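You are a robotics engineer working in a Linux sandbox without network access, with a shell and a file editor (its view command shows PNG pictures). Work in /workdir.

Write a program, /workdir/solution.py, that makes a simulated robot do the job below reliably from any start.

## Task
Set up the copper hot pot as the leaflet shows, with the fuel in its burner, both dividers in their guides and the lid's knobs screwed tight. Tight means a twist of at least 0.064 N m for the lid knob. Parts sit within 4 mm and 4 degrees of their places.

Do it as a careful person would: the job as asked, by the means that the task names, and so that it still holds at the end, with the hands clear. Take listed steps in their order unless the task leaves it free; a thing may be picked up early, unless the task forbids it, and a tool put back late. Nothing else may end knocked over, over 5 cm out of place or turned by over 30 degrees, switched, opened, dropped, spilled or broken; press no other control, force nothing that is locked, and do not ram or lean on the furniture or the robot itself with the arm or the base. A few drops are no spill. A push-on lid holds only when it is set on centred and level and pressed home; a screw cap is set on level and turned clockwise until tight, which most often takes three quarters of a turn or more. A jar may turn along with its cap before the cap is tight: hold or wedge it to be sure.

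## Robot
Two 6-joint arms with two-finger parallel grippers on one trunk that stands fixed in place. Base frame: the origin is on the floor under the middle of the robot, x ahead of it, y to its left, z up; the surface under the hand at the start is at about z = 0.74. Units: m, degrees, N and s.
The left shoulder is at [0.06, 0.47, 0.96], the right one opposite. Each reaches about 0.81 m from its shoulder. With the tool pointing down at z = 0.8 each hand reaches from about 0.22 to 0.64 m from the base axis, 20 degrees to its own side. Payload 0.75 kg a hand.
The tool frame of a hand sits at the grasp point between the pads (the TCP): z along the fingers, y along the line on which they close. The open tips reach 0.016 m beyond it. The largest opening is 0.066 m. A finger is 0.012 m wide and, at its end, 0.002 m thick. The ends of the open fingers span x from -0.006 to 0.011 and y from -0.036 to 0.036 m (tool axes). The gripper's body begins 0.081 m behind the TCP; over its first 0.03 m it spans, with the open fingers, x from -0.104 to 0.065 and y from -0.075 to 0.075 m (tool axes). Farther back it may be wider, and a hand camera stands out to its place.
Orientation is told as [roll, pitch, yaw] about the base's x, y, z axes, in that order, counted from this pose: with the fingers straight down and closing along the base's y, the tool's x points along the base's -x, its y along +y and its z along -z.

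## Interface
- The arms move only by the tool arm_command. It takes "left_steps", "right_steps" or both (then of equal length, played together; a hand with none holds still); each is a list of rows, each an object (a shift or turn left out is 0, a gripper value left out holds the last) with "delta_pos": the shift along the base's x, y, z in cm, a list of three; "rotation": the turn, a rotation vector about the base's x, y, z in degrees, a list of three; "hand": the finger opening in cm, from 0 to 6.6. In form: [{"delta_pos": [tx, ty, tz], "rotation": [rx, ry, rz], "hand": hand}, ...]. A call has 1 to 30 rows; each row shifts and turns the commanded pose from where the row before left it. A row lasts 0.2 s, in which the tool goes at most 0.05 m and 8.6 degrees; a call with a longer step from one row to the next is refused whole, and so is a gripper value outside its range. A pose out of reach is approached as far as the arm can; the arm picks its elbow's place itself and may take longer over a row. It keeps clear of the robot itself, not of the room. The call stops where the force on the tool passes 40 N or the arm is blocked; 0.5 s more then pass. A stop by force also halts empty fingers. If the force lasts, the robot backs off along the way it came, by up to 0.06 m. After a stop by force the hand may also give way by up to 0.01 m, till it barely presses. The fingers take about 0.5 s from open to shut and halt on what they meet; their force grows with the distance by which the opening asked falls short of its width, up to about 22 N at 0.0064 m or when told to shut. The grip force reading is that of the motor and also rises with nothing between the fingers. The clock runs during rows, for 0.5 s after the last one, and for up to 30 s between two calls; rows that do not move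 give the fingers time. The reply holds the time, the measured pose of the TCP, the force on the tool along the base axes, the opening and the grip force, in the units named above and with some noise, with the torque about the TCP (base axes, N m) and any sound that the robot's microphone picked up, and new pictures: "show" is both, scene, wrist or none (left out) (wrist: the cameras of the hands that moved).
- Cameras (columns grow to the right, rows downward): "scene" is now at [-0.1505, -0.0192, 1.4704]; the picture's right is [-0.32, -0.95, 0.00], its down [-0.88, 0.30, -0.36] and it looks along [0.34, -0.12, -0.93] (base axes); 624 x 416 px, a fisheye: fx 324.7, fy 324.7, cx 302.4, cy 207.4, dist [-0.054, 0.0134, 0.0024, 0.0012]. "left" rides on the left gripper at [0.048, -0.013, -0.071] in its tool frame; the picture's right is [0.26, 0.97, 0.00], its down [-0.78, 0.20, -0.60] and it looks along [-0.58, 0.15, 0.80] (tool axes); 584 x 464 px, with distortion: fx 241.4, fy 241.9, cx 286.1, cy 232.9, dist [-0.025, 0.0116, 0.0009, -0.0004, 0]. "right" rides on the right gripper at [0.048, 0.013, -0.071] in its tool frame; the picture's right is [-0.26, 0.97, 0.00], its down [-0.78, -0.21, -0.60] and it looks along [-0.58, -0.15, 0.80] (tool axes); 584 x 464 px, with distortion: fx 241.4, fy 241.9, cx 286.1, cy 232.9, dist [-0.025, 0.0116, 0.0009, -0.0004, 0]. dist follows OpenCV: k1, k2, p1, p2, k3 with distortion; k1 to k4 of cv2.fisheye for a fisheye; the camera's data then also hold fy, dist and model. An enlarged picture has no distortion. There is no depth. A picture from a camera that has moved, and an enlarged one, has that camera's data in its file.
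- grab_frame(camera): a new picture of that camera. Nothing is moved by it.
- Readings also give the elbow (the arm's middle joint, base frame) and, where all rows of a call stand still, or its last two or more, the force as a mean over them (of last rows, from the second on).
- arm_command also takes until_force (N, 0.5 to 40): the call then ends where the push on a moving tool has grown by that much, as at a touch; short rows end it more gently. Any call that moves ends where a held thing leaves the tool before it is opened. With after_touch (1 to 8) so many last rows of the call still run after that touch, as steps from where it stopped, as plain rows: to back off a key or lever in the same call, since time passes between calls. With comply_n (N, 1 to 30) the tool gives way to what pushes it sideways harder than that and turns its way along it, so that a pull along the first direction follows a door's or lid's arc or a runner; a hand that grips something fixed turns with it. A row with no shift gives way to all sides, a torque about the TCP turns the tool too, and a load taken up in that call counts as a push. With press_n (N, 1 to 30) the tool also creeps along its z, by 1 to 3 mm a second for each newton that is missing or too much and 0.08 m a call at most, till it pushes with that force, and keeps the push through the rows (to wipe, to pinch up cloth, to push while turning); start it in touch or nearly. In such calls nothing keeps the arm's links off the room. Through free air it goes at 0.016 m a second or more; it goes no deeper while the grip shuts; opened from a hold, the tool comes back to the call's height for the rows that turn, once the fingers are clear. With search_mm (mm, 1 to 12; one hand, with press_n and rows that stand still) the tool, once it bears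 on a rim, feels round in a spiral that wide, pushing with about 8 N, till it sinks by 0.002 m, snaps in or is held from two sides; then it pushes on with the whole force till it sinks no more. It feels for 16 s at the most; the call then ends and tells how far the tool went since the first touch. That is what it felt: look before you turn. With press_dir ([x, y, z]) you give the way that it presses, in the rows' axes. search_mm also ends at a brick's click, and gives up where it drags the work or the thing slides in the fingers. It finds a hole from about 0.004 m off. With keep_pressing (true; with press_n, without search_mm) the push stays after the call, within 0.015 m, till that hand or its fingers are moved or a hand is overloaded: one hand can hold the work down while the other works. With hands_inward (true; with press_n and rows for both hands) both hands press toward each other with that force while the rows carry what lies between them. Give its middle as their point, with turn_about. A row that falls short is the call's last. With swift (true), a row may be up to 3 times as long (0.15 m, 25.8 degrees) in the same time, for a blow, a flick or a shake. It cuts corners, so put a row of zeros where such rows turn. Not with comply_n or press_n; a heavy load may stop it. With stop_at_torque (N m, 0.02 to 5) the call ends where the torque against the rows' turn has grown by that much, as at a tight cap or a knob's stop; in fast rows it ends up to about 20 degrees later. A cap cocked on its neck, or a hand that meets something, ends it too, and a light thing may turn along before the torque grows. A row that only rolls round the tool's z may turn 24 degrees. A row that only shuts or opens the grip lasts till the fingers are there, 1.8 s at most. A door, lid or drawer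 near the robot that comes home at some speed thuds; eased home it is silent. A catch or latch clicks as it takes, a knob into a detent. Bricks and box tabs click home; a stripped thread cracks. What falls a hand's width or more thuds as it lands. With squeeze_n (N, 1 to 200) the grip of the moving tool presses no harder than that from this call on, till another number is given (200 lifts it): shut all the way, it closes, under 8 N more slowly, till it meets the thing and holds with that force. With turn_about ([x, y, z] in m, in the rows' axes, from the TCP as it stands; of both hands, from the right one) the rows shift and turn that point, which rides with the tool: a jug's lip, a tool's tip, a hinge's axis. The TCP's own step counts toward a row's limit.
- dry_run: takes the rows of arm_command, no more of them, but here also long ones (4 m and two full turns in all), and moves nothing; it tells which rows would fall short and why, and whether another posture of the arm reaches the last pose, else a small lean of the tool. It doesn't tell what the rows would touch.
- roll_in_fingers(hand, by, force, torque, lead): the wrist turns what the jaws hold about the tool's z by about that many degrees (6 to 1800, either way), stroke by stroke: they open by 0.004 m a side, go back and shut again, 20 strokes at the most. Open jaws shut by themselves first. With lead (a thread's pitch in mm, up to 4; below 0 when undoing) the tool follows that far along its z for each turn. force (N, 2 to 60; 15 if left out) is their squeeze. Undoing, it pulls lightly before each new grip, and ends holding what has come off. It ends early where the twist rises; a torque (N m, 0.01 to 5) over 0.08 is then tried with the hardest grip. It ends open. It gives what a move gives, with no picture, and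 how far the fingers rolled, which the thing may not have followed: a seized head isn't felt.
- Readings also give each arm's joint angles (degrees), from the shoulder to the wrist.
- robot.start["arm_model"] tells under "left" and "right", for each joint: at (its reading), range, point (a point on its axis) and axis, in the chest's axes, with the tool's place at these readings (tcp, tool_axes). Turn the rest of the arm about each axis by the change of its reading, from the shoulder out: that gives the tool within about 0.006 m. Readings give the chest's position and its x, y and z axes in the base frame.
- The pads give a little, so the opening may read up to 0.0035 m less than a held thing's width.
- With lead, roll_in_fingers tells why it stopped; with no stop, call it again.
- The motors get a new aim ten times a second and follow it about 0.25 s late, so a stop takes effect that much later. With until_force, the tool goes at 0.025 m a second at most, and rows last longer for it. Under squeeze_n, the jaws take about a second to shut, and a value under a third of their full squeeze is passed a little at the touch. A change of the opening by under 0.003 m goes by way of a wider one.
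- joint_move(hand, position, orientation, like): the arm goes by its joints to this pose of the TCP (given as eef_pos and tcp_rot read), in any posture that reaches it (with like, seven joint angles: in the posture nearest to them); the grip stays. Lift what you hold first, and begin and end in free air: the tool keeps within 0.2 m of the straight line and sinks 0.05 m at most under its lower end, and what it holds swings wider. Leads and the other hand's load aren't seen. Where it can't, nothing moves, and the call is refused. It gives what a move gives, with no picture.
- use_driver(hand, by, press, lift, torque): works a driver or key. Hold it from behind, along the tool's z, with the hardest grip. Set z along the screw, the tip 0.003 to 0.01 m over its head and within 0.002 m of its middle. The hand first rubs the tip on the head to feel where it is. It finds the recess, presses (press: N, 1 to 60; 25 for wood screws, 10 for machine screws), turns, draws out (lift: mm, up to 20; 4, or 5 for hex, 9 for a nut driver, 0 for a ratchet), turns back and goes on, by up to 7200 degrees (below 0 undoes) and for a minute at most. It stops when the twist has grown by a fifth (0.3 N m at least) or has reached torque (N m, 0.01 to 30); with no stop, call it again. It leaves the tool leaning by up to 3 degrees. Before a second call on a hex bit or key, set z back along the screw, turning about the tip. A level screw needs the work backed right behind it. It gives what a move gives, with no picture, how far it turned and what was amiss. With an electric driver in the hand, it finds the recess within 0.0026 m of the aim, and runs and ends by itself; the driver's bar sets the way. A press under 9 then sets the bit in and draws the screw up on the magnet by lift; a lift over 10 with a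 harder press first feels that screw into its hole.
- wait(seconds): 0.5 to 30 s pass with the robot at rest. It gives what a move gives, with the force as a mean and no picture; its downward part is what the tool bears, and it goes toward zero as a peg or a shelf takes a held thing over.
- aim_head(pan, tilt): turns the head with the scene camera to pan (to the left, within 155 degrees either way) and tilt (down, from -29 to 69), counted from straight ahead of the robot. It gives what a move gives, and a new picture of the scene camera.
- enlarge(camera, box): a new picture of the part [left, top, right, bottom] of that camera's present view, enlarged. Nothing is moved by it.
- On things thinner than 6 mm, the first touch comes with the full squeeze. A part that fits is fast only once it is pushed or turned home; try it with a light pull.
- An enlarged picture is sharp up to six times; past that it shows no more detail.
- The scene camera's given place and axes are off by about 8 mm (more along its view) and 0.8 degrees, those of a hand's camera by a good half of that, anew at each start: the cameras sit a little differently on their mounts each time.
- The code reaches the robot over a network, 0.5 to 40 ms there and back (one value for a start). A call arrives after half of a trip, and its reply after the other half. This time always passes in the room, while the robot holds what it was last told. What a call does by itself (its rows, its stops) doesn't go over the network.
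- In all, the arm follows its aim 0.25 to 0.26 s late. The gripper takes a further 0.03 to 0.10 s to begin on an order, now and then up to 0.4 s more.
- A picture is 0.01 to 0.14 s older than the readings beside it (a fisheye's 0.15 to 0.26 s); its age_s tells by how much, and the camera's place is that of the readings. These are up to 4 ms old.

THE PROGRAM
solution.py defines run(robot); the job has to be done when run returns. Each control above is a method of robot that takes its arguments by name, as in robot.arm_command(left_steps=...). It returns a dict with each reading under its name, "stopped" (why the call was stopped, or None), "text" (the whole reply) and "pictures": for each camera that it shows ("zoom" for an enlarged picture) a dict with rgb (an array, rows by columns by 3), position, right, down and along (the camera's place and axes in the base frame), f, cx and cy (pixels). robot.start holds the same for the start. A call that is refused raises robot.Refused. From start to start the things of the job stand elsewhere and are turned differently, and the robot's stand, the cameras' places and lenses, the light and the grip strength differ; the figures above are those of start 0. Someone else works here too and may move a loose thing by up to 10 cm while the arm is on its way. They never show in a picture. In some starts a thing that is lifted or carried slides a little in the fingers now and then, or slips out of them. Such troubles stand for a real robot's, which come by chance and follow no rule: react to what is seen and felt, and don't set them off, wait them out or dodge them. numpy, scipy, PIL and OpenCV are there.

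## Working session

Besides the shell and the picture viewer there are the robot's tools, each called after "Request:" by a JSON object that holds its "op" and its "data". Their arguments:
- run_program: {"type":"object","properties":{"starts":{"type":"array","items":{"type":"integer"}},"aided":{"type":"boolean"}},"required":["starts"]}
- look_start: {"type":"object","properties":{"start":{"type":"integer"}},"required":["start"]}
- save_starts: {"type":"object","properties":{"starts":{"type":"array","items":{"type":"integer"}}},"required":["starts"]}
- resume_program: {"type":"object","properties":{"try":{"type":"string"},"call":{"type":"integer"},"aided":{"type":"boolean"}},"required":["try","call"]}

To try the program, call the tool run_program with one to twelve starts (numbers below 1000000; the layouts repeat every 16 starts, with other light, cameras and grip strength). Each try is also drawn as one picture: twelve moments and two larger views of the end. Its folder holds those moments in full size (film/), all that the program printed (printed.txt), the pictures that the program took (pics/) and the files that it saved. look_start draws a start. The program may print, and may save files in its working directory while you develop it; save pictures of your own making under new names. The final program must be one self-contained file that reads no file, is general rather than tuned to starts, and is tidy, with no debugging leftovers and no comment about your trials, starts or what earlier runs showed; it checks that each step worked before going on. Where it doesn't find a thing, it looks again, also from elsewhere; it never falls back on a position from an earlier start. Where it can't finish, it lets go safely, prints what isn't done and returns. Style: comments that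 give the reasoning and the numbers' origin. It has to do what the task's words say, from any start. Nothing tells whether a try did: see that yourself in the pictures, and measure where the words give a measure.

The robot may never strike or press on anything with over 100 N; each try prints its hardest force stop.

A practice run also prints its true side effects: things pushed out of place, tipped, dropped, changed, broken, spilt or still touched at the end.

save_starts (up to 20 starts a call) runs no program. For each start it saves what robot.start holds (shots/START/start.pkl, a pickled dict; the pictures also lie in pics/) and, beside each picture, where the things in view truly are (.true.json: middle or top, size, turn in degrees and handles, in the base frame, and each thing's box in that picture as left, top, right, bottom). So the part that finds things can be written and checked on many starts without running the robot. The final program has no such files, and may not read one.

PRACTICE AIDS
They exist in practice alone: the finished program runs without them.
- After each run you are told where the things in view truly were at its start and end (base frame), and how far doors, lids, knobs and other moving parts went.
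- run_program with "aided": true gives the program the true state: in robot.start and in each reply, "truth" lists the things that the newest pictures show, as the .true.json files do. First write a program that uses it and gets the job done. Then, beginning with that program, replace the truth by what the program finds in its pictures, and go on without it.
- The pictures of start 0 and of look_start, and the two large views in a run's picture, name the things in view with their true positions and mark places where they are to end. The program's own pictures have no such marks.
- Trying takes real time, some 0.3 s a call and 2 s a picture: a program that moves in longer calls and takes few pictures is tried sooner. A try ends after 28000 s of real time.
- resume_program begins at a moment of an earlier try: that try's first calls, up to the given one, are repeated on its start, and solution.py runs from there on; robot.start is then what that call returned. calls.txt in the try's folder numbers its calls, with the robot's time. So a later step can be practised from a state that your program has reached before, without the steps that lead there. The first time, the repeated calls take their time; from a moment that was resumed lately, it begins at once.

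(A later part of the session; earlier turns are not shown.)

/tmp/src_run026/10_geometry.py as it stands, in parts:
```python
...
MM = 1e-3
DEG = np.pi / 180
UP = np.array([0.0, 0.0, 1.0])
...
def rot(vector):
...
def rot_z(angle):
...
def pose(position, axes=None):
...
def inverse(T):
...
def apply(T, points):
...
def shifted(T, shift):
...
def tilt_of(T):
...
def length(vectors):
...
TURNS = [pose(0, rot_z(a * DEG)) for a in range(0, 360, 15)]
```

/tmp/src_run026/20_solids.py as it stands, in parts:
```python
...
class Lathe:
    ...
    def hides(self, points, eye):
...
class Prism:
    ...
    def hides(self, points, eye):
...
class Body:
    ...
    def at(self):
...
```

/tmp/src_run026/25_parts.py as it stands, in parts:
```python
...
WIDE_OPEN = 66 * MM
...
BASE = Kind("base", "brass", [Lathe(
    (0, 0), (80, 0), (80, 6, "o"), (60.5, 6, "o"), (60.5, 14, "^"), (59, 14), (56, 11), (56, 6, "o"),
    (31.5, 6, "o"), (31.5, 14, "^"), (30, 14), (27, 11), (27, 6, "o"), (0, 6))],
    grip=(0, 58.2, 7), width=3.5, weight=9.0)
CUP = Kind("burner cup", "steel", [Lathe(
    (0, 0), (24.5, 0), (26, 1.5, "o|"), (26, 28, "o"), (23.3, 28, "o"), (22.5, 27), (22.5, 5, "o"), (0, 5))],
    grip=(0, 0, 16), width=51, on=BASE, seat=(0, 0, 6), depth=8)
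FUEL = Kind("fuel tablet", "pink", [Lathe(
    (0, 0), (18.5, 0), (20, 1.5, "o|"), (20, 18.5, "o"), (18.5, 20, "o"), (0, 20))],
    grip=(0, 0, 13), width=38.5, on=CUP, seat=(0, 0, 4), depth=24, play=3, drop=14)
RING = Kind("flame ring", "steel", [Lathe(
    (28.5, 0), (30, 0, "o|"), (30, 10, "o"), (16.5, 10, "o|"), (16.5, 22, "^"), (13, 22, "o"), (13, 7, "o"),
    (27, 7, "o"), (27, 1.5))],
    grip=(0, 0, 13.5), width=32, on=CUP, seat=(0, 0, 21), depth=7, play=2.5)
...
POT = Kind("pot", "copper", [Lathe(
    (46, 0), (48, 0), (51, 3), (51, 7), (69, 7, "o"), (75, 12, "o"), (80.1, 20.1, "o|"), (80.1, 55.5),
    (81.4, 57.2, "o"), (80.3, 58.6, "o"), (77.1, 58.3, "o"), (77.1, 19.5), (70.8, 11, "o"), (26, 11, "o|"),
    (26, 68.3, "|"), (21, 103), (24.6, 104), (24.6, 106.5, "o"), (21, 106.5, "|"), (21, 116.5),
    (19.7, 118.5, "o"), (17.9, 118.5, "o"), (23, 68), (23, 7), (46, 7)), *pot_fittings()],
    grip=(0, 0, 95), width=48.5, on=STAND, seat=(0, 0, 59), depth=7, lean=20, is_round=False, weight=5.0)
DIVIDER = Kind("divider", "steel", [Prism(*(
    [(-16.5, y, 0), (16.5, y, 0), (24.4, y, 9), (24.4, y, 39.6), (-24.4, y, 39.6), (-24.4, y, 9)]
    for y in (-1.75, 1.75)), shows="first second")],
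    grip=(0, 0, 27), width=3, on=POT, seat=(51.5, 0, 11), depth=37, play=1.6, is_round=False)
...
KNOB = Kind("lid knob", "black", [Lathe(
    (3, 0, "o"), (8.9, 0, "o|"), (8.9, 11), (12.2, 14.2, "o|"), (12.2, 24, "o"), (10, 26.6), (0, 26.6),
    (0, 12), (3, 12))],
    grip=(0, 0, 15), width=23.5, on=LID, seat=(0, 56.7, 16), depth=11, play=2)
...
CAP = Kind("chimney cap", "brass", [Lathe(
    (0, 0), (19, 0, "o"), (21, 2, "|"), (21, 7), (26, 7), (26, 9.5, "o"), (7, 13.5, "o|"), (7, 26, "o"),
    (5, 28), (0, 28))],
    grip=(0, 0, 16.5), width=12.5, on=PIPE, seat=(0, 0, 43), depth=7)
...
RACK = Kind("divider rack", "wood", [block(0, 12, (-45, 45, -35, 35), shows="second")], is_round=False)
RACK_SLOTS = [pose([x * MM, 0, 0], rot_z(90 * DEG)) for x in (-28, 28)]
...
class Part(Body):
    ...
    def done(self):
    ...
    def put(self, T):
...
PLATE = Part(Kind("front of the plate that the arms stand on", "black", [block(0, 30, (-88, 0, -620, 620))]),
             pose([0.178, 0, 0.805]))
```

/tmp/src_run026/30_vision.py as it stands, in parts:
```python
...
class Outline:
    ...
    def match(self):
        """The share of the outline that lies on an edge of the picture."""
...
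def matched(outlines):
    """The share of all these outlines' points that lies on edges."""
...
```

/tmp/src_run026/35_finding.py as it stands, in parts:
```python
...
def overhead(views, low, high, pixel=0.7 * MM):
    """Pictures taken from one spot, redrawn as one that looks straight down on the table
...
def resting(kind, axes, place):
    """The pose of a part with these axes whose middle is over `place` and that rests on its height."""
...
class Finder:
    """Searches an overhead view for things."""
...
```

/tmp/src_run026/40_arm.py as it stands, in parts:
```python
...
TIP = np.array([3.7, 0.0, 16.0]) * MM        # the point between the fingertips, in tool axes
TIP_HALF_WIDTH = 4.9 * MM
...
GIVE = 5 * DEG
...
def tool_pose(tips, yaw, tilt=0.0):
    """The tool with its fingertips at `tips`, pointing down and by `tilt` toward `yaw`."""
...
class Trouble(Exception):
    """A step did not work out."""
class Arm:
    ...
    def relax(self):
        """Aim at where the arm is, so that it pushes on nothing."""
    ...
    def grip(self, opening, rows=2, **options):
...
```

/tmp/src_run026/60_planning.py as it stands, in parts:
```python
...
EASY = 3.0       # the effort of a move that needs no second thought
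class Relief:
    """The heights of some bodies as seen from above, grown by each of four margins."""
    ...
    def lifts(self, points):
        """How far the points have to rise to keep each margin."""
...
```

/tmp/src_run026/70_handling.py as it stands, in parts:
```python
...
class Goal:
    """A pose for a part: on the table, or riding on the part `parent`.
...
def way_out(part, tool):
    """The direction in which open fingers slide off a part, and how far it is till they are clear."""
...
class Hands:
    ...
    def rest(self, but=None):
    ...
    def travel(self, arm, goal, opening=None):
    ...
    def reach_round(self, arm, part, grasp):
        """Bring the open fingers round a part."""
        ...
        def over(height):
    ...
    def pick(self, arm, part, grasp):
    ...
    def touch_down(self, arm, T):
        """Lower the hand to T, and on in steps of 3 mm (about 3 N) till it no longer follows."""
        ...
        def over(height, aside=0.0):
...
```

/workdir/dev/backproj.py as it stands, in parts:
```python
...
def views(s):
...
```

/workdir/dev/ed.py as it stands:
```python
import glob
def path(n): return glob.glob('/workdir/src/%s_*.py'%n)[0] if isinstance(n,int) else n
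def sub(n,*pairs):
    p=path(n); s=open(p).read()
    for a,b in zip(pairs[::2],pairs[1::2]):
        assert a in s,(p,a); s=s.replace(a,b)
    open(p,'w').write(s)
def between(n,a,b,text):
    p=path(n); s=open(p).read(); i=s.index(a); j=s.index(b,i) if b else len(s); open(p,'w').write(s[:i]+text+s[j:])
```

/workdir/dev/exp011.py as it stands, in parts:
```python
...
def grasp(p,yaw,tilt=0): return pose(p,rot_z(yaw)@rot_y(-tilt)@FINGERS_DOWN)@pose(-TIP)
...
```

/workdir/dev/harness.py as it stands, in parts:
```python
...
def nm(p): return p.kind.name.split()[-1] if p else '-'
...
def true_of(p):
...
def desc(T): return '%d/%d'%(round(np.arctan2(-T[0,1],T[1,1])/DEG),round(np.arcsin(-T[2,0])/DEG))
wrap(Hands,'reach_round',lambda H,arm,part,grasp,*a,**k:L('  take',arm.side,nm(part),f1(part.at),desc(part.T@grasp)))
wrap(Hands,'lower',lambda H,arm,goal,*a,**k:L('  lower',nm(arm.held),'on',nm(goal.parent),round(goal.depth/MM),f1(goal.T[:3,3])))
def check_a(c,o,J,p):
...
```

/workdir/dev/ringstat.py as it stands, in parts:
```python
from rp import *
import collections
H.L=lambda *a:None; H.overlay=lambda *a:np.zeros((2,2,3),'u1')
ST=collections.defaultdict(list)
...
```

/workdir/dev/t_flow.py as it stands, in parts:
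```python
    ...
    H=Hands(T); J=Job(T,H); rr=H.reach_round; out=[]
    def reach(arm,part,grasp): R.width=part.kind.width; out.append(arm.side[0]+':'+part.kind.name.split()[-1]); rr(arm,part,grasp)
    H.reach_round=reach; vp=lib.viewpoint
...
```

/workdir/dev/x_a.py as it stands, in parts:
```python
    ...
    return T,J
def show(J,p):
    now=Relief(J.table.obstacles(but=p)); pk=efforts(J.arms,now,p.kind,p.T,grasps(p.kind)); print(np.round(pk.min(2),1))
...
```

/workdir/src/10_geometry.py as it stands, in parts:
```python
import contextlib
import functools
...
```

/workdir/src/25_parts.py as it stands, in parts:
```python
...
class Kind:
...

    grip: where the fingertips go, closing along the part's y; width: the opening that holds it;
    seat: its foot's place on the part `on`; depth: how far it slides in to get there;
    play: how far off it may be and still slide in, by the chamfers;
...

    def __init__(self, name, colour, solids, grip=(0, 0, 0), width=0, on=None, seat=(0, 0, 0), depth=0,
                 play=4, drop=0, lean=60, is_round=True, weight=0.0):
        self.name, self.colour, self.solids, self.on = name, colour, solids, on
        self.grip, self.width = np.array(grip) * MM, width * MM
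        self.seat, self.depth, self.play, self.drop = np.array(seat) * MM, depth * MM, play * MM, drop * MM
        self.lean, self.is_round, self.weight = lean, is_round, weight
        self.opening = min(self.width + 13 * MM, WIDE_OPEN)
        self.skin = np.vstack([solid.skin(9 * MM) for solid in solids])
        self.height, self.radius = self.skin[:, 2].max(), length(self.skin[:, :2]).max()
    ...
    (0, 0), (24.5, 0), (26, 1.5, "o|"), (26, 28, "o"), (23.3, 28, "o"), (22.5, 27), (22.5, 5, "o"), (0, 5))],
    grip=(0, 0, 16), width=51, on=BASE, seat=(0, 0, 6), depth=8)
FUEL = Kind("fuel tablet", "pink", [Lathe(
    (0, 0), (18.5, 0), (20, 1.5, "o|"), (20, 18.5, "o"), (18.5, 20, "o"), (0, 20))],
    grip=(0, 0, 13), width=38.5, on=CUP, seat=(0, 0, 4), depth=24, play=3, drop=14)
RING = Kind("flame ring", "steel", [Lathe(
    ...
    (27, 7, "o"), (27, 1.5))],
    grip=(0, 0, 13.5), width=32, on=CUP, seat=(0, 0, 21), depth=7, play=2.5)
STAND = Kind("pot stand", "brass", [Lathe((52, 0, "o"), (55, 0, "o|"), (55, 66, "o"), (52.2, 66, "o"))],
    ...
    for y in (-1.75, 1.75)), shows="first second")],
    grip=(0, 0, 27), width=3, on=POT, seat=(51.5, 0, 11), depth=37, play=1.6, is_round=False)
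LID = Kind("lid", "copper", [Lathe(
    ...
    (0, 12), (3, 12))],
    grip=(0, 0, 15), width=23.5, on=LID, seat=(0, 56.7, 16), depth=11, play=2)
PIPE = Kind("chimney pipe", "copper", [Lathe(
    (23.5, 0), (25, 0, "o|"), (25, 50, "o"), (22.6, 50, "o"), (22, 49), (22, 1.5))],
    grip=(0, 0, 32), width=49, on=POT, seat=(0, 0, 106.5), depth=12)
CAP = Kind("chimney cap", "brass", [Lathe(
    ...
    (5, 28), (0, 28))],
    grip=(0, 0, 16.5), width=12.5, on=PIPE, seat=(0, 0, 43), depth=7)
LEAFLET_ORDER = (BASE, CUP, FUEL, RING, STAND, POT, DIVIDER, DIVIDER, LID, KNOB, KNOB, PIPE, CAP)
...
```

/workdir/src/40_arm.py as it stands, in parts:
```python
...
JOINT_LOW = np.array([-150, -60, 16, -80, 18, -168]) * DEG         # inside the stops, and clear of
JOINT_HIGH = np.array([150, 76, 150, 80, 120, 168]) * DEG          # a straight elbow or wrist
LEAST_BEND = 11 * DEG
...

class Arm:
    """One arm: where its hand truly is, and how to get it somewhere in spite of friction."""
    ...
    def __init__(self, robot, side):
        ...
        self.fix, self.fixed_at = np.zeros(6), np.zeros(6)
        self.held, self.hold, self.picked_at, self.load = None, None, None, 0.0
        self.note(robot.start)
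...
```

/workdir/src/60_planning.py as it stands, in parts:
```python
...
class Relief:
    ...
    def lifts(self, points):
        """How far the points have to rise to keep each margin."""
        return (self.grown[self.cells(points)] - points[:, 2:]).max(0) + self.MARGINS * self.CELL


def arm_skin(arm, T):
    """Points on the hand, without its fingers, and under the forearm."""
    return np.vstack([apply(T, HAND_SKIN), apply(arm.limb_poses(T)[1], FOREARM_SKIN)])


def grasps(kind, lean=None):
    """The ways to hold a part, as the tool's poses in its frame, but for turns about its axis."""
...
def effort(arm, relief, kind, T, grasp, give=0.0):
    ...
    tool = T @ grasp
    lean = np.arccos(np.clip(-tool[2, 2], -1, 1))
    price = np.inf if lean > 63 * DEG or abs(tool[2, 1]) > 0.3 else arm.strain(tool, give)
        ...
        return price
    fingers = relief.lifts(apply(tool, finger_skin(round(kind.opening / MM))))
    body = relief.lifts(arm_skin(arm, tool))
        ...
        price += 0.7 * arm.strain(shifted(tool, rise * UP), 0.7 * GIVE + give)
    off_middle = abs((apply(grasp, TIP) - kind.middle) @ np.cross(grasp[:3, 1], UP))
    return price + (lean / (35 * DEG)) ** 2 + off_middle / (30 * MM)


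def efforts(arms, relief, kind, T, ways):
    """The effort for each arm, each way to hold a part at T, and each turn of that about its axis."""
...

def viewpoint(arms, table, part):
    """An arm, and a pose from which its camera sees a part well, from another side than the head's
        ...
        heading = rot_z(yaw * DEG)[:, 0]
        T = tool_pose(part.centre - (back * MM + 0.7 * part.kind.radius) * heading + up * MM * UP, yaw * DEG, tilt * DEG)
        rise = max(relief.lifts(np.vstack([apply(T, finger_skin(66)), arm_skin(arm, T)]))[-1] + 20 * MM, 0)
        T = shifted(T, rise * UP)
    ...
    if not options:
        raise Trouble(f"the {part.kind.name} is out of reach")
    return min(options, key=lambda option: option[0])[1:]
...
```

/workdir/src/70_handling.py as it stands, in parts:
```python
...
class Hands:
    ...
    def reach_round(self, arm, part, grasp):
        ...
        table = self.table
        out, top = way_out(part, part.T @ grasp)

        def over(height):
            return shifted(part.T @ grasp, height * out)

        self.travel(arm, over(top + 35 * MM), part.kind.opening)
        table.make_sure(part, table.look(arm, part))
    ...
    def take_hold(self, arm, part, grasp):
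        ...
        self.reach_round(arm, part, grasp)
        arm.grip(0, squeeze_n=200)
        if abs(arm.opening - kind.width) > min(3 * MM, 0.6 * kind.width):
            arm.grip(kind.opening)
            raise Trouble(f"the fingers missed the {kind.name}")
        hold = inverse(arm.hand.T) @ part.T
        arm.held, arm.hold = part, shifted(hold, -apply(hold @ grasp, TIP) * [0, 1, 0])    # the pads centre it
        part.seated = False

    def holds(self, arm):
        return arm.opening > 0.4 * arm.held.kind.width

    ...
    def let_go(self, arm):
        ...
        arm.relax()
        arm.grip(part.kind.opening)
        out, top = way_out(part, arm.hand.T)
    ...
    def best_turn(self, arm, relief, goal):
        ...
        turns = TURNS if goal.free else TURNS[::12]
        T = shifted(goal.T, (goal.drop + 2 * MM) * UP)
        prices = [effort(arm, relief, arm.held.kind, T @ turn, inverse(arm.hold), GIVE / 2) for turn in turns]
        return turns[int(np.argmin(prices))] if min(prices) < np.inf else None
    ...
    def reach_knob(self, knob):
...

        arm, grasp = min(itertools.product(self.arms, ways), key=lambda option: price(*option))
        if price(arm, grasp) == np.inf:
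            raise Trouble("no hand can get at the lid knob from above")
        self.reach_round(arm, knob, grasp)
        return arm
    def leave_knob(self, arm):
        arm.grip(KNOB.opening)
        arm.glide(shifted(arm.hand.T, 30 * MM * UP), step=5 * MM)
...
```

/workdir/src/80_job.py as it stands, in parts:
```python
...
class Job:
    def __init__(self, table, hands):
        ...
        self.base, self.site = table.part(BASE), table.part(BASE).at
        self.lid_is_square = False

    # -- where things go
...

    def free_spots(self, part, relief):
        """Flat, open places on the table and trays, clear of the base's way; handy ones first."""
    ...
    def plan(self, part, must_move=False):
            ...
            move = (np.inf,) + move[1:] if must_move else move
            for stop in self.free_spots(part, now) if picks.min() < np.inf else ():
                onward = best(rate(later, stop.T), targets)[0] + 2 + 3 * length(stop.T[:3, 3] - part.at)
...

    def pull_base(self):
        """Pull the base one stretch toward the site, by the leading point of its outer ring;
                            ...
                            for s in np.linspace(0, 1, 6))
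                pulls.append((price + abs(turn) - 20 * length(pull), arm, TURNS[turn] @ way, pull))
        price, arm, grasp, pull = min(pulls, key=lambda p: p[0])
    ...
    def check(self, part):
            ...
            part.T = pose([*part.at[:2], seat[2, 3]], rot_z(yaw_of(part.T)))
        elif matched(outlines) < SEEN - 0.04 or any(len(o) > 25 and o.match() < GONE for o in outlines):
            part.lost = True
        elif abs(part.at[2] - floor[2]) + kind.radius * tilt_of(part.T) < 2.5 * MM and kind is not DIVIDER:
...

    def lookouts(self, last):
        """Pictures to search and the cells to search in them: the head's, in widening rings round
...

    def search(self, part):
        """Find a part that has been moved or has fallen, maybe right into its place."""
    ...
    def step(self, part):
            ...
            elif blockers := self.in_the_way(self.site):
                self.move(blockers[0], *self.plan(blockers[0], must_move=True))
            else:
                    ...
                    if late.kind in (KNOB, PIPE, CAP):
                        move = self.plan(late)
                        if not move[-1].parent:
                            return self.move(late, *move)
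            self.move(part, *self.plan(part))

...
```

View /tmp/a.png

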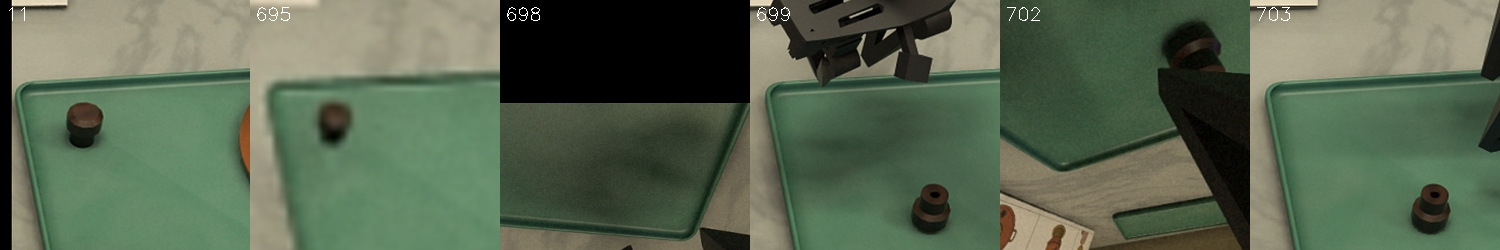

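```bash
cd /workdir/dev; cp -r ../src /tmp/src_run027; cp x_a.py built.py; cat > x_e.py <<'E'
from ed import *
sub(40,'[150, 76, 150, 80, 120, 168]','[150, 80, 150, 80, 120, 168]',
 'self.held, self.hold, self.picked_at, self.load = None, None, None, 0.0','self.held, self.hold, self.grasp, self.picked_at, self.load = None, None, None, None, 0.0')
sub(25,'''    seat: its foot's place''','''    girth: the height and the opening at which it is held across its widest place, once it has fallen over;
    seat: its foot's place''',
'''grip=(0, 0, 0), width=0, on=None, seat=(0, 0, 0), depth=0,
                 play=4,''','''grip=(0, 0, 0), width=0, girth=(), on=None, seat=(0, 0, 0),
                 depth=0, play=4,''',
'self.grip, self.width = np.array(grip) * MM, width * MM','self.grip, self.width, self.girth = np.array(grip) * MM, width * MM, [size * MM for size in girth]',
'''        self.opening = min(self.width + 13 * MM, WIDE_OPEN)
''','',
'width=51, on','width=51, girth=(14, 51), on','width=38.5, on','width=38.5, girth=(10, 38.5), on','width=32, on','width=32, girth=(5, 59), on',
'width=3, on=POT, seat=(51.5, 0, 11), depth=37, play=1.6,','width=3, girth=(26, 47.5), on=POT, seat=(51.5, 0, 11), depth=37, play=1.6,',
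'width=23.5, on','width=23.5, girth=(19, 23.5), on','width=49, on','width=49, girth=(25, 49), on','width=12.5, on','width=12.5, girth=(8, 51), on')
between(60,'def grasps(','    lean = np.arccos(np.clip(-tool','''class Grasp:
    """A way to hold a part: the tool's pose T in the part's frame, and the opening `width` that holds it."""

    def __init__(self, T, width):
        self.T, self.width, self.opening = T, width, min(width + 13 * MM, WIDE_OPEN)

    def turned(self, turn):
        return Grasp(turn @ self.T, self.width)


def grasps(kind):
    """The ways to hold a standing part, but for turns about its axis."""
    sides = TURNS[::12] if kind.grip[1] else TURNS[:1]    # a wall is pinched with either finger inside
    return [Grasp(pose(kind.grip + [x * MM, 0, TIP_HALF_WIDTH * abs(np.sin(tilt * DEG))]) @ side
                  @ tool_pose(0, 0, tilt * DEG), kind.width)
            for tilt in (0, 10, 20, 30, 40, 50, 60, -10, -20) if abs(tilt) <= kind.lean
            for x in ((0, -7, 7) if kind is DIVIDER else (0,)) for side in sides]


def side_grasps(kind):
    """The ways to hold a fallen part: from all round, with the tips 4 mm past its widest place.
    A flat divider is taken by its edges, with the tips' lower corners beside them."""
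    (height, width), ways = kind.girth, []
    for tilt in np.arange(-180, 180, 10) * DEG:
        past = 4 * MM * np.array([np.sin(tilt), 0, -np.cos(tilt)])
        if kind is DIVIDER:
            past[0] = -np.sign(tilt) * (TIP_HALF_WIDTH * abs(np.cos(tilt)) + 1.5 * MM)
        if kind is not DIVIDER or abs(np.sin(tilt)) > 0.6:
            ways.append(Grasp(TURNS[6] @ tool_pose(past + height * UP, 0, tilt), width))
    return ways


def effort(arm, relief, kind, T, grasp, give=0.0):
    """The price of holding a part at T, and of getting there from above: for a joint near its
    limit, for leaning fingers, a close shave or a blocked view. It is infinite where it cannot be done."""
    tool = T @ grasp.T
''')
sub(60,'round(kind.opening / MM)','round(grasp.opening / MM)',
'''    off_middle = abs((apply(grasp, TIP) - kind.middle) @ np.cross(grasp[:3, 1], UP))
    return price + (lean / (35 * DEG)) ** 2 + off_middle / (30 * MM)''','''    off_middle = abs((apply(grasp.T, TIP) - kind.middle) @ np.cross(grasp.T[:3, 1], UP))
    return price + (lean / (35 * DEG)) ** 2 + (tool[2, 1] / 0.2) ** 2 + off_middle / (30 * MM)''')
between(60,'def efforts(','def viewpoint(','''Move = collections.namedtuple("Move", "price arm grasp goal")


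def cheapest(*moves):
    return min(moves, key=lambda move: move.price)


class Planner:
    """Weighs the ways to carry one part."""

    def __init__(self, arms, part, ways):
        self.arms, self.part, self.ways = arms, part, ways

    def efforts(self, relief, T):
        """The effort for each arm, each way to hold the part at T, and each turn of that about its axis.
        After a failure they are shaken up, so that another way gets its turn."""
        kind, failures = self.part.kind, self.part.failures
        prices = np.array([[[effort(arm, relief, kind, T @ turn, way) for turn in TURNS]
                            for way in self.ways] for arm in self.arms])
        return prices + failures * np.random.default_rng(failures).random(prices.shape) / 2

    def best(self, picks, targets):
        """The easiest move with one grasp, from the efforts of picking and a list of goals with those of placing."""
        move = Move(np.inf, None, None, None)
        for goal, places in targets:
            total = picks + np.min([np.roll(places, turn, 2) for turn in range(0, 24, 1 if goal.free else 12)], 0)
            if self.part.kind is DIVIDER:
                total[..., np.arange(24) % 12 > 0] = np.inf
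            arm, way, turn = np.unravel_index(total.argmin(), total.shape)
            move = cheapest(move, Move(total.min(), self.arms[arm], self.ways[way].turned(TURNS[turn]), goal))
        return move


''')
sub(10,'import contextlib','import collections\nimport contextlib')
sub(70,'way_out(part, part.T @ grasp)','way_out(part, part.T @ grasp.T)','shifted(part.T @ grasp, height','shifted(part.T @ grasp.T, height',
'over(top + 35 * MM), part.kind.opening','over(top + 35 * MM), grasp.opening',
'''        arm.grip(0, squeeze_n=200)
        if abs(arm.opening - kind.width) > min(3 * MM, 0.6 * kind.width):
            arm.grip(kind.opening)''','''        if kind is DIVIDER and tilt_of(part.T) > 80 * DEG:    # it lies so flat that the tips must touch the ground
            self.touch_down(arm, shifted(arm.hand.T, -2 * MM * UP))
            arm.relax()
        arm.grip(0, squeeze_n=200)
        if abs(arm.opening - grasp.width) > min(3 * MM, 0.6 * grasp.width):
            arm.grip(grasp.opening)''',
'''apply(hold @ grasp, TIP) * [0, 1, 0])    # the pads centre it
        part.seated = False''','''apply(hold @ grasp.T, TIP) * [0, 1, 0])    # the pads centre it
        arm.grasp, part.seated = grasp, False''',
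'0.4 * arm.held.kind.width','0.4 * arm.grasp.width','arm.grip(part.kind.opening)','arm.grip(arm.grasp.opening)',
'''        T = shifted(goal.T, (goal.drop + 2 * MM) * UP)
        prices = [effort(arm, relief, arm.held.kind, T @ turn, inverse(arm.hold), GIVE / 2) for turn in turns]''',
'''        T, grasp = shifted(goal.T, (goal.drop + 3 * MM) * UP), Grasp(inverse(arm.hold), arm.grasp.width)
        prices = [effort(arm, relief, arm.held.kind, T @ turn, grasp, GIVE / 2) for turn in turns]''',
'''        arm, grasp = min(itertools.product(self.arms, ways), key=lambda option: price(*option))
        if price(arm, grasp) == np.inf:''','''        arm, way = min(itertools.product(self.arms, ways), key=lambda option: price(*option))
        if price(arm, way) == np.inf:''','self.reach_round(arm, knob, grasp)','self.reach_round(arm, knob, Grasp(way, KNOB.width))',
'arm.grip(KNOB.opening)','arm.grip(KNOB.width + 13 * MM)')
between(80,'    def free_spots(','    def pull_base(','''    def free_places(self, part, relief):
        """Flat, open places on the table and trays, clear of the base's way; handy ones first."""
        table, kind, places = self.table, part.kind, []

        def price(place):
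            reach = min(length((place - arm.shoulder)[:2]) for arm in self.arms)
            return (length((place - part.at)[:2]) + 2 * max(reach - 0.48, 0) + 2 * max(0.33 - reach, 0)
                    + 3 * max(0.18 - length(place - self.site), 0) * (kind not in (CUP, FUEL, RING)))

        for place in sorted(cells_over(*AREA, 0.02), key=price):
            if (table.into_table(place) > kind.radius + 25 * MM
                    and self.from_track(place, self.site) > kind.radius + 20 * MM
                    and all(length(place - other) > 45 * MM for other in places)
                    and relief.is_clear_round(kind.skin + table.floor_at(place))):
                places.append(place)
                yield table.floor_at(place)

    def stops(self, part, relief):
        """Where a part can be left standing; a divider only in its rack."""
        if part.kind is not DIVIDER:
            return (Goal(pose(place)) for place in self.free_places(part, relief))
        return (Goal(rack.T @ slot, rack, free=False, depth=RACK.height, play=DIVIDER.play)
                for rack, slot in itertools.product(self.table.racks, RACK_SLOTS)
                if all(p is part or length(p.at - (rack.T @ slot)[:3, 3]) > 20 * MM for p in self.table.known))

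    # -- how they get there

    def plan_carrying(self, part, must_move):
        """The next move of a standing part, priced with its whole way. The goal is its seat,
        or a stop where it can be taken up again, by either hand, more easily."""
        kind, planner = part.kind, Planner(self.arms, part, grasps(part.kind))
        parent, later = self.scene_when_due(part)
        seat = self.free_seat(part, parent)
        targets = [(seat, planner.efforts(later, shifted(seat.T, (kind.drop + MM) * UP)))]
        if kind is KNOB:    # only upright fingers can screw it on; leaning ones can leave it on the lid
            targets[0][1][:, 1:] = np.inf
            for turn in TURNS[3::6]:
                stop = Goal(parent.T @ turn @ pose(KNOB.seat), parent)
                there = planner.efforts(later, stop.T)
                targets.append((stop, there + planner.best(there, targets[:1]).price + 1))
        move = planner.best(planner.efforts(later, part.T), [] if must_move else targets)
        if move.price > min(places.min() for _, places in targets) + EASY:
            now = Relief(self.table.obstacles(but=part))
            picks = planner.efforts(now, part.T)
            for tried, stop in enumerate(self.stops(part, now) if picks.min() < np.inf else (), 1):
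                onward = planner.best(planner.efforts(later, stop.T), targets).price
                onward += 2 + 3 * length(stop.T[:3, 3] - part.at)
                move = cheapest(move, planner.best(picks, [(stop, planner.efforts(now, stop.T) + onward)]))
                if tried >= (8 if move.arm else 40):
                    break
        return move

    def plan_righting(self, part):
        """The next move of a part that has fallen over. Near the table a hand can tip it by little more
        than a right angle. Where that will not do, it is first laid on its side, turned so that the next
        move stands it up. The ring and the cap instead drop on their feet from a slant of up to 70 degrees."""
        kind, planner = part.kind, Planner(self.arms, part, side_grasps(part.kind))
        relief = Relief(self.table.obstacles(but=part))
        picks = planner.efforts(relief, part.T)
        targets = [(stop, planner.efforts(relief, stop.T)) for stop in itertools.islice(self.stops(part, relief), 12)]
        move = planner.best(picks, targets)
        for tried, place in enumerate(self.free_places(part, relief)):
            if move.price < 4 * EASY or tried >= (6 if move.arm else 30):
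                break
            for turn, tilt in itertools.product(TURNS[::2], (45, 65) if kind in (RING, CAP) else (90,)):
                T = resting(kind, turn[:3, :3] @ rot([tilt * DEG, 0, 0]), place)
                if relief.is_clear_round(apply(T, kind.skin)):
                    there = planner.efforts(relief, T)
                    onward = 3 * EASY if tilt < 90 else planner.best(there, targets).price + EASY
                    move = cheapest(move, planner.best(picks, [(Goal(T, free=kind.is_round), there + onward)]))
        return move

    def plan(self, part, must_move=False):
        """A leaning part is taken like a standing one where the fingers get at it."""
        tilt = tilt_of(part.T) * bool(part.kind.girth)
        move = self.plan_carrying(part, must_move) if tilt < 50 * DEG else self.plan_righting(part)
        if not move.arm and tilt > 5 * DEG:
            move = self.plan_righting(part) if tilt < 50 * DEG else self.plan_carrying(part, must_move)
        if not move.arm:
            raise Trouble(f"no hand can get the {part.kind.name} to its place")
        return move

    def carry(self, part, move):
        self.hands.pick(move.arm, part, move.grasp)
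        self.hands.place(move.arm, move.goal)

''')
sub(60,'''+ self.MARGINS * self.CELL
''','''+ self.MARGINS * self.CELL

    def is_clear_round(self, points):
        """Whether points that rest on flat ground have 9 mm of room on all sides."""
        return self.lifts(points)[2] < 11 * MM
''')
sub(80,'arm, TURNS[turn] @ way, pull','arm, way.turned(TURNS[turn]), pull','self.free_spots(','self.stops(',
'self.move(blockers[0], *self.plan(blockers[0], must_move=True))','self.carry(blockers[0], self.plan(blockers[0], must_move=True))',
'''                        move = self.plan(late)
                        if not move[-1].parent:
                            return self.move(late, *move)
            self.move(part, *self.plan(part))''','''                        move = self.plan_carrying(late, must_move=False)
                        if move.arm and not move.goal.parent:
                            return self.carry(late, move)
            self.carry(part, self.plan(part))''')
between(80,'    def lookouts(','    def search(','''    def peeks(self, cells):
        """Pictures from the hands, which also see behind things, each with the cells to search in it."""
        while cells:
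            spot = Part(BASE, pose(cells[0]))
            spot.failures = self.searches
            near = [cell for cell in cells if length(cell - cells[0]) < 0.11]
            cells = [cell for cell in cells if length(cell - cells[0]) >= 0.11]
            with contextlib.suppress(OutOfReach):
                arm, T = viewpoint(self.arms, self.table, spot, higher=50 * MM)
                self.hands.travel(arm, T, WIDE_OPEN)
                yield Finder(overhead(self.table.look(arm), spot.at[:2] - 0.25, spot.at[:2] + 0.25)), near

    def lookouts(self, last):
        """Pictures to search and the cells to search in them, in widening rings round the place `last`.
        The hands look where the head cannot see, and in the end everywhere."""
        table, self.searches = self.table, self.searches + 1
        self.hands.rest()
        cells = np.array(sorted((c for c in cells_over(*AREA, CELL) if table.into_table(c) > -CELL / 2),
                                key=lambda cell: length(cell - last)))
        corners = (cells[:, None] + np.array(cells_over([-CELL / 2] * 2, [CELL / 2] * 2, CELL / 3)) * [1, 1, 0] + 15 * MM * UP)
        behind = np.any([body.hides(corners.reshape(-1, 3), table.head.at) for body in table.known + [PLATE]], 0)
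        hidden = behind.reshape(len(cells), -1).any(1) & (length(cells - self.base.at) > BASE.radius)
        finder = table.finder(*AREA)
        for ring in np.split(np.arange(len(cells)), [16, 50, 120]):
            yield finder, cells[ring]
            yield from self.peeks(list(cells[ring][hidden[ring]]))
        yield from self.peeks(list(cells))

''')
sub(80,'self.lid_is_square = False\n','self.lid_is_square, self.searches = False, 0\n',
'''        elif matched(outlines) < SEEN - 0.04 or any(len(o) > 25 and o.match() < GONE for o in outlines):
''','''        elif (matched(outlines) < SEEN - 0.04 or table.shown(part, views[:1]) < GONE
              or any(len(o) > 25 and o.match() < GONE for o in outlines)):
''')
sub(40,'''class Arm:''','''class OutOfReach(Trouble):
    """No hand gets near enough to a place to look at it."""


class Arm:''')
sub(60,'raise Trouble(f"the {part.kind.name} is out of reach")','raise OutOfReach(f"the {part.kind.name} is out of reach")',
'def viewpoint(arms, table, part):','def viewpoint(arms, table, part, higher=0.0):',
'''        T = tool_pose(part.centre - (back * MM + 0.7 * part.kind.radius) * heading + up * MM * UP, yaw * DEG, tilt * DEG)
''','''        tips = part.centre - (back * MM + 0.7 * part.kind.radius) * heading + (up * MM + higher) * UP
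        T = tool_pose(tips, yaw * DEG, tilt * DEG)
''')
sub('harness.py','desc(part.T@grasp))','desc(part.T@grasp.T),\'tilt%.0f\'%(tilt_of(part.T)/DEG))',"f1(goal.T[:3,3])))","f1(goal.T[:3,3]),'tilt%.0f'%(tilt_of(goal.T)/DEG)))")
sub('t_flow.py','R.width=part.kind.width','R.width=grasp.width')
between('built.py','def show',None,'')
E
python x_e.py; cat > t_right.py <<'E'
"""offline: can a fallen part be planned up to its seat?"""
from built import *
rng=np.random.default_rng(int(sys.argv[1]))
for i,tilts in ((1,(90,180)),(2,(90,)),(3,(180,)),(6,(90,90,90)),(10,(90,180,90,180)),(11,(90,)),(12,(139,180))):
  for tilt in tilts:
    T,J=built(int(rng.integers(16)),(.34,.06),i); p=T.parts[i]; rel=Relief(T.obstacles(but=p))
    while True:
        place=T.floor_at([rng.uniform(.28,.6),rng.uniform(.1,.4) if i==6 else rng.uniform(-.35,.25)]); X=resting(p.kind,rot_z(rng.uniform(0,7))@rot([tilt*DEG,0,0])@rot_z(rng.uniform(0,7)*p.kind.is_round),place)
        if rel.lifts(apply(X,p.kind.skin))[1]<5*MM: break
    p.put(X); out='%s %d at %s d%.0f:'%(p.kind.name,tilt,place[:2].round(2),length(place-J.site)/MM); t=time.time()
    try:
        for k in range(6):
            m=J.plan(p); out+=' %s %s >%.0f%s (%.1f)'%(m.arm.side[0],desc(p.T@m.grasp.T),tilt_of(m.goal.T)/DEG,m.goal.parent.kind.name[-4:] if m.goal.parent else '',m.price); p.put(m.goal.T)
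            if m.goal.depth and m.goal.parent.kind is p.kind.on: break
    except Trouble as e: out+=' FAIL'
    print(out,'%.0fs'%(time.time()-t),flush=True)
E
(OMP_NUM_THREADS=1 timeout 550 python t_right.py 0 > /tmp/o0 2>&1 &  OMP_NUM_THREADS=1 timeout 550 python t_right.py 1 >/tmp/o1 2>&1; wait); cat /tmp/o0 /tmp/o1
```

```text
Traceback (most recent call last):
  File "/workdir/dev/t_right.py", line 8, in <module>
    place=T.floor_at([rng.uniform(.28,.6),rng.uniform(.1,.4) if i==6 else rng.uniform(-.35,.25)]); X=resting(p.kind,rot_z(rng.uniform(0,7))@rot([tilt*DEG,0,0])@rot_z(rng.uniform(0,7)*p.kind.is_round),place)
  File "/workdir/src/50_table.py", line 62, in floor_at
    return np.array([place[0], place[1], TABLE + TRAY_FLOOR * (self.into_trays(place) > 0)])
                                                               ~~~~~~~~~~~~~~~^^^^^^^
  File "/workdir/src/50_table.py", line 56, in into_trays
    return max((TRAY_HALF - np.abs(apply(inverse(t.T), place)[:2])).min() for t in self.trays) if self.trays else -1
           ~~~^^^^^^^^^^^^^^^^^^^^^^^^^^^^^^^^^^^^^^^^^^^^^^^^^^^^^^^^^^^^^^^^^^^^^^^^^^^^^^^^
  File "/workdir/src/50_table.py", line 56, in <genexpr>
    return max((TRAY_HALF - np.abs(apply(inverse(t.T), place)[:2])).min() for t in self.trays) if self.trays else -1
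                                   ~~~~~^^^^^^^^^^^^^^^^^^^^^
  File "/workdir/src/10_geometry.py", line 46, in apply
    return np.asarray(points) @ T[:3, :3].T + T[:3, 3]
           ~~~~~~~~~~~~~~~~~~~^~~~~~~~~~~~~
ValueError: matmul: Input operand 1 has a mismatch in its core dimension 0, with gufunc signature (n?,k),(k,m?)->(n?,m?) (size 3 is different from 2)
Traceback (most recent call last):
  File "/workdir/dev/t_right.py", line 8, in <module>
    place=T.floor_at([rng.uniform(.28,.6),rng.uniform(.1,.4) if i==6 else rng.uniform(-.35,.25)]); X=resting(p.kind,rot_z(rng.uniform(0,7))@rot([tilt*DEG,0,0])@rot_z(rng.uniform(0,7)*p.kind.is_round),place)
  File "/workdir/src/50_table.py", line 62, in floor_at
    return np.array([place[0], place[1], TABLE + TRAY_FLOOR * (self.into_trays(place) > 0)])
                                                               ~~~~~~~~~~~~~~~^^^^^^^
  File "/workdir/src/50_table.py", line 56, in into_trays
    return max((TRAY_HALF - np.abs(apply(inverse(t.T), place)[:2])).min() for t in self.trays) if self.trays else -1
           ~~~^^^^^^^^^^^^^^^^^^^^^^^^^^^^^^^^^^^^^^^^^^^^^^^^^^^^^^^^^^^^^^^^^^^^^^^^^^^^^^^^
  File "/workdir/src/50_table.py", line 56, in <genexpr>
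    return max((TRAY_HALF - np.abs(apply(inverse(t.T), place)[:2])).min() for t in self.trays) if self.trays else -1
                                   ~~~~~^^^^^^^^^^^^^^^^^^^^^
  File "/workdir/src/10_geometry.py", line 46, in apply
    return np.asarray(points) @ T[:3, :3].T + T[:3, 3]
           ~~~~~~~~~~~~~~~~~~~^~~~~~~~~~~~~
ValueError: matmul: Input operand 1 has a mismatch in its core dimension 0, with gufunc signature (n?,k),(k,m?)->(n?,m?) (size 3 is different from 2)
```

```bash
cd /workdir/dev; sed -i 's/rng.uniform(-.35,.25)\])/rng.uniform(-.35,.25),0])/' t_right.py; (OMP_NUM_THREADS=1 timeout 550 python t_right.py 0 > /tmp/o0 2>&1 &  OMP_NUM_THREADS=1 timeout 550 python t_right.py 1 >/tmp/o1 2>&1; wait); tail -n 14 /tmp/o0 /tmp/o1 | cut -c1-200
```

```text
==> /tmp/o0 <==
burner cup 90 at [ 0.37 -0.33] d386: r -83/-40 >0 (5.8) r -30/10 >0base (0.5) 5s
burner cup 180 at [ 0.45 -0.17] d257: r 113/-40 >90 (13.5) r 150/50 >0 (5.0) r -45/10 >0base (0.9) 17s
fuel tablet 90 at [0.49 0.04] d156: l -23/10 >90 (11.9) l -90/-40 >0 (6.9) l 60/0 >0 cup (1.5) 11s
flame ring 180 at [ 0.5  -0.12] d239: r -40/60 >65 (29.6) r -30/-5 >65 (9.3) r 30/-5 >65 (9.3) r 30/-5 >65 (9.3) r 30/-5 >65 (9.3) r 30/-5 >65 (9.3) 45s
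divider 90 at [0.48 0.13] d154: l 64/-10 >90 (13.3) l -120/50 >0rack (6.7) l -97/10 >0pot (0.7) 3s
divider 90 at [0.36 0.36] d303: l -67/-30 >0rack (10.5) l -88/10 >0pot (1.0) 2s
divider 90 at [0.41 0.16] d121: FAIL 12s
lid knob 90 at [ 0.4  -0.29] d351: r 162/-30 >0 (8.5) r 0/0 >0lid (1.0) l -114/0 >0lid (0.0) 6s
lid knob 180 at [ 0.59 -0.05] d269: r -168/-30 >90 (22.7) r 90/-40 >0 (5.2) r 0/0 >0lid (1.0) l -114/0 >0lid (0.0) 17s
lid knob 90 at [0.52 0.08] d176: l -76/10 >90 (9.6) l -90/-40 >0 (5.1) l 0/0 >0lid (0.0) 10s
lid knob 180 at [0.59 0.22] d303: l -150/-30 >90 (18.7) l 90/50 >0 (5.4) l 0/0 >0lid (0.2) 24s
chimney pipe 90 at [0.56 0.14] d240: l -77/40 >0 (5.0) l 0/0 >0pot (0.0) 4s
chimney cap 139 at [ 0.58 -0.19] d344: r -52/29 >65 (12.2) r 90/25 >0 (4.4) r 75/20 >0pipe (0.9) 17s
chimney cap 180 at [ 0.58 -0.33] d453: FAIL 51s

==> /tmp/o1 <==
burner cup 90 at [0.42 0.15] d115: l -106/49 >0 (6.2) l -120/0 >0base (0.5) 5s
burner cup 180 at [ 0.45 -0.07] d173: r 128/40 >90 (14.2) r 150/50 >0 (5.6) r -60/10 >0base (1.0) 17s
fuel tablet 90 at [0.44 0.1 ] d112: l -31/0 >90 (9.7) l 30/-40 >0 (6.4) l -75/0 >0 cup (1.5) 11s
flame ring 180 at [0.5  0.12] d170: FAIL 61s
divider 90 at [0.43 0.18] d152: l 93/-10 >90 (17.1) l 180/50 >0rack (8.1) l -94/10 >0pot (1.0) 2s
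divider 90 at [0.51 0.35] d337: l -157/40 >0rack (9.9) l -94/10 >0pot (1.2) 2s
divider 90 at [0.54 0.39] d384: l -30/0 >90 (12.8) l 90/50 >0rack (6.7) l -92/10 >0pot (0.8) 6s
lid knob 90 at [0.5 0.2] d210: l 62/0 >90 (9.5) l -120/50 >0 (5.1) l -30/0 >0lid (0.2) 11s
lid knob 180 at [ 0.28 -0.19] d259: r 6/-30 >90 (18.1) r -90/50 >0 (5.1) r 45/0 >0lid (1.2) l -114/0 >0lid (0.0) 24s
lid knob 90 at [ 0.48 -0.12] d231: r 21/40 >0 (10.3) r 15/0 >0lid (1.0) l -114/0 >0lid (0.0) 8s
lid knob 180 at [0.56 0.03] d220: FAIL 34s
chimney pipe 90 at [ 0.45 -0.23] d314: r 130/49 >0 (5.0) r -60/20 >0pot (1.2) 3s
chimney cap 139 at [ 0.3 -0.2] d258: r 17/30 >65 (17.1) r 54/24 >0 (7.5) r -45/20 >0pipe (1.2) 20s
chimney cap 180 at [ 0.4  -0.08] d152: FAIL 54s
```

```bash
cd /workdir/dev; cat > x_b.py <<'E'
from lib import *
from PIL import Image
ims=[]
for s in (204,205,207,209):
    fs=sorted(glob.glob('/workdir/runs/027_start%d/pics/*.png'%s)); k=[f.split('_')[-1][0] for f in fs]
    for i in range(30,len(fs)-6):
        if k[i]!='z' and k[i+1:i+8]==['z']*7:
            j=max(m for m in range(i+1) if k[m] in 'lr'); m=next(m for m in range(i+1,len(fs)) if k[m] in 'lr')
            a=cv2.resize(np.array(Image.open(fs[j]).convert('RGB')),(190,150)); b=cv2.resize(np.array(Image.open(fs[m+1]).convert('RGB')),(190,190),interpolation=cv2.INTER_AREA)
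            cv2.putText(a,'%d %s'%(s,fs[j].split('/')[-1][:3]),(3,14),0,.5,(255,255,255)); ims.append(np.vstack([a,b]))
Image.fromarray(np.hstack(ims)).save('/tmp/a.png')
E
python x_b.py
```

```text
(no output)
```

View /tmp/a.png

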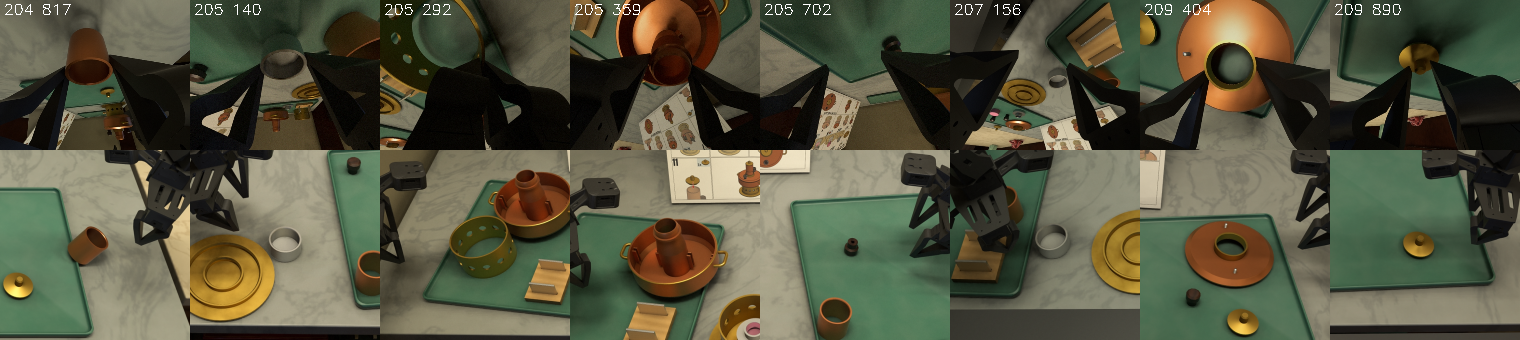

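```bash
cd /workdir/dev; cat > x_e.py <<'E'
from ed import *
between(60,'def side_grasps(','def effort(','''def side_grasps(kind):
    """The ways to hold a fallen part: from all round, with the tips 4 mm past its widest place.
    A flat divider is taken by either pair of its edges, with the tips' lower corners just over them."""
    (height, width), tilts = kind.girth, np.arange(-180, 180, 10) * DEG
    frames = [(pose(height * UP) @ TURNS[6], width)]
    tips = {tilt: 4 * MM * np.array([np.sin(tilt), 0, -np.cos(tilt)]) for tilt in tilts}
    if kind is DIVIDER:
        frames.append((pose(kind.middle, rot_y(90 * DEG)) @ TURNS[6], kind.height - MM))
        tips = {tilt: [-np.sign(tilt) * (TIP_HALF_WIDTH * abs(np.cos(tilt)) + 1.5 * MM), 0, 0]
                for tilt in tilts if abs(np.sin(tilt)) > 0.6}
    return [Grasp(frame @ tool_pose(tips[tilt], 0, tilt), width) for frame, width in frames for tilt in tips]


''')
sub(80,'''        move stands it up. The ring and the cap instead drop on their feet from a slant of up to 70 degrees."""''',
'''        move stands it up; the ring and the cap instead drop on their feet from a slant. As a last resort
        it is just taken to where there is more room."""''',
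'''        move = planner.best(picks, targets)
        for tried, place in enumerate(self.free_places(part, relief)):
            if move.price < 4 * EASY or tried >= (6 if move.arm else 30):
                break
            for turn, tilt in itertools.product(TURNS[::2], (45, 65) if kind in (RING, CAP) else (90,)):
                T = resting(kind, turn[:3, :3] @ rot([tilt * DEG, 0, 0]), place)
                if relief.is_clear_round(apply(T, kind.skin)):
                    there = planner.efforts(relief, T)
                    onward = 3 * EASY if tilt < 90 else planner.best(there, targets).price + EASY
                    move = cheapest(move, planner.best(picks, [(Goal(T, free=kind.is_round), there + onward)]))
        return move
''','''        move, slants = planner.best(picks, targets), (45, 70) if kind in (RING, CAP) else (90,)
        for tried, place in enumerate(self.free_places(part, relief) if picks.min() < np.inf else ()):
            if move.price < 4 * EASY or tried >= (5 if move.arm else 20):
                break
            for turn, tilt in itertools.product(TURNS[::2], slants + (tilt_of(part.T) / DEG,) * (tried > 2)):
                T = resting(kind, turn[:3, :3] @ rot([tilt * DEG, 0, 0]), place)
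                if relief.is_clear_round(apply(T, kind.skin)):
                    there = planner.efforts(relief, T)
                    onward = 50 if tilt not in slants else tilt / 10 if tilt < 90 else planner.best(there, targets).price
                    move = cheapest(move, planner.best(picks, [(Goal(T, free=kind.is_round), there + onward + EASY)]))
        return move
''')
E
python x_e.py; cat > drops.py <<'E'
"""practice: drop parts on their sides, then let the job's own loop find and right them"""
import harness as H, re
from harness import *
class Done(Exception): pass
def drop(job,part,rng,tilt):
    hands,T,k=job.hands,job.table,part.kind; rel=Relief(T.obstacles(but=part))
    ways=grasps(k) if k is DIVIDER else side_grasps(k); pl=Planner(job.arms,part,ways); picks=pl.efforts(rel,part.T)
    places=list(itertools.islice(job.free_places(part,rel),14)); mv=Move(np.inf,None,None,None)
    for _ in range(40):
        up=.035 if k is DIVIDER else .0 if tilt==90 else .03
        X=shifted(resting(k,rot_z(rng.uniform(0,7))@rot([tilt*DEG,0,0]),places[rng.integers(len(places))]),up*UP)
        if rel.is_clear_round(apply(shifted(X,-up*UP),k.skin)): mv=pl.best(picks,[(Goal(X,free=k.is_round),pl.efforts(rel,X))])
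        if mv.price<25: break
    else: return False
    hands.pick(mv.arm,part,mv.grasp); hands.lower(mv.arm,mv.goal); hands.let_go(mv.arm); hands.rest(); part.doubtful,part.lost=False,True
    return True
def recover(job,part):
    """the job's loop, for this part only, till it stands"""
    troubled=False
    for _ in range(16):
        try:
            if troubled: job.clear_hands(); troubled=False
            elif part.doubtful: job.check(part)
            elif part.lost: job.search(part)
            elif tilt_of(part.T)<6*DEG: return 'up'
            else: snapshot(job); L('STEP right',nm(part)); job.carry(part,job.plan(part)); part.steps+=1
        except Trouble: troubled=True; part.failures+=1; part.doubtful=not part.lost
        if part.failures>4: break
    job.clear_hands(); return 'FAILED'
def run(robot):
    R,job=begin(robot); s=int(robot.start['left_eef_pos'][0]*1e5+robot.start['pictures']['scene']['f']*1e3); rng=np.random.default_rng(s)
    try:
        job=job or prepare(R); P=job.table.parts
        job.base.seated=True
        for i,tilt in ((9,[90,125][s%2]),(6,60),[(1,90),(2,90),(11,90),(12,125),(3,115),(1,125)][s//2%6],(10,[125,90][s%2])):
            p=P[i]; L('DROP',nm(p),tilt)
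            try:
                if not drop(job,p,rng,tilt): print(nm(p),'no drop',end='; '); continue
            except Trouble: job.clear_hands()
            R.grab_frame(camera='scene'); t=true_of(p); n=R.n; L('LIES',t and (t['centre'],t['tilt']))
            o=recover(job,p); u=true_of(p); print(nm(p),t and t['tilt'],o,u and u['tilt'],'moves',p.steps,'fails',p.failures,'@%d'%n,end='; ')
    except Exception: print(traceback.format_exc()[-300:]); L(traceback.format_exc())
E
cat solution_dev.py; sed 's/harness/drops/' solution_dev.py > ../solution.py; OMP_NUM_THREADS=1 timeout 500 python t_flow.py 11 12 | cut -c1-900
```

```text
import sys; sys.path.insert(0,'/workdir/dev')
from harness import run
11 [] 452 l:cup (l -60/5 69) l:tablet (l -60/5 70) l:base (l -80/5 69) l:base (l -80/5 69) l:cup (l -80/5 70) l:tablet (l -80/5 70) r:ring (r 100/5 30) l:stand (l -80/5 69) l:pot (l -80/5 69) l:divider (l -40/5 70) l:divider (l 0/5 70) r:lid (r 100/5 30) r:knob (r 100/5 30) l:knob (l -80/5 70) l:knob (l -80/25 70) r:knob (r 100/5 30) l:knob (l -80/5 70) l:knob (l -80/25 70) l:knob (l -80/25 70) r:pipe (r 100/25 30) r:cap (r 100/25 30) 57s
```

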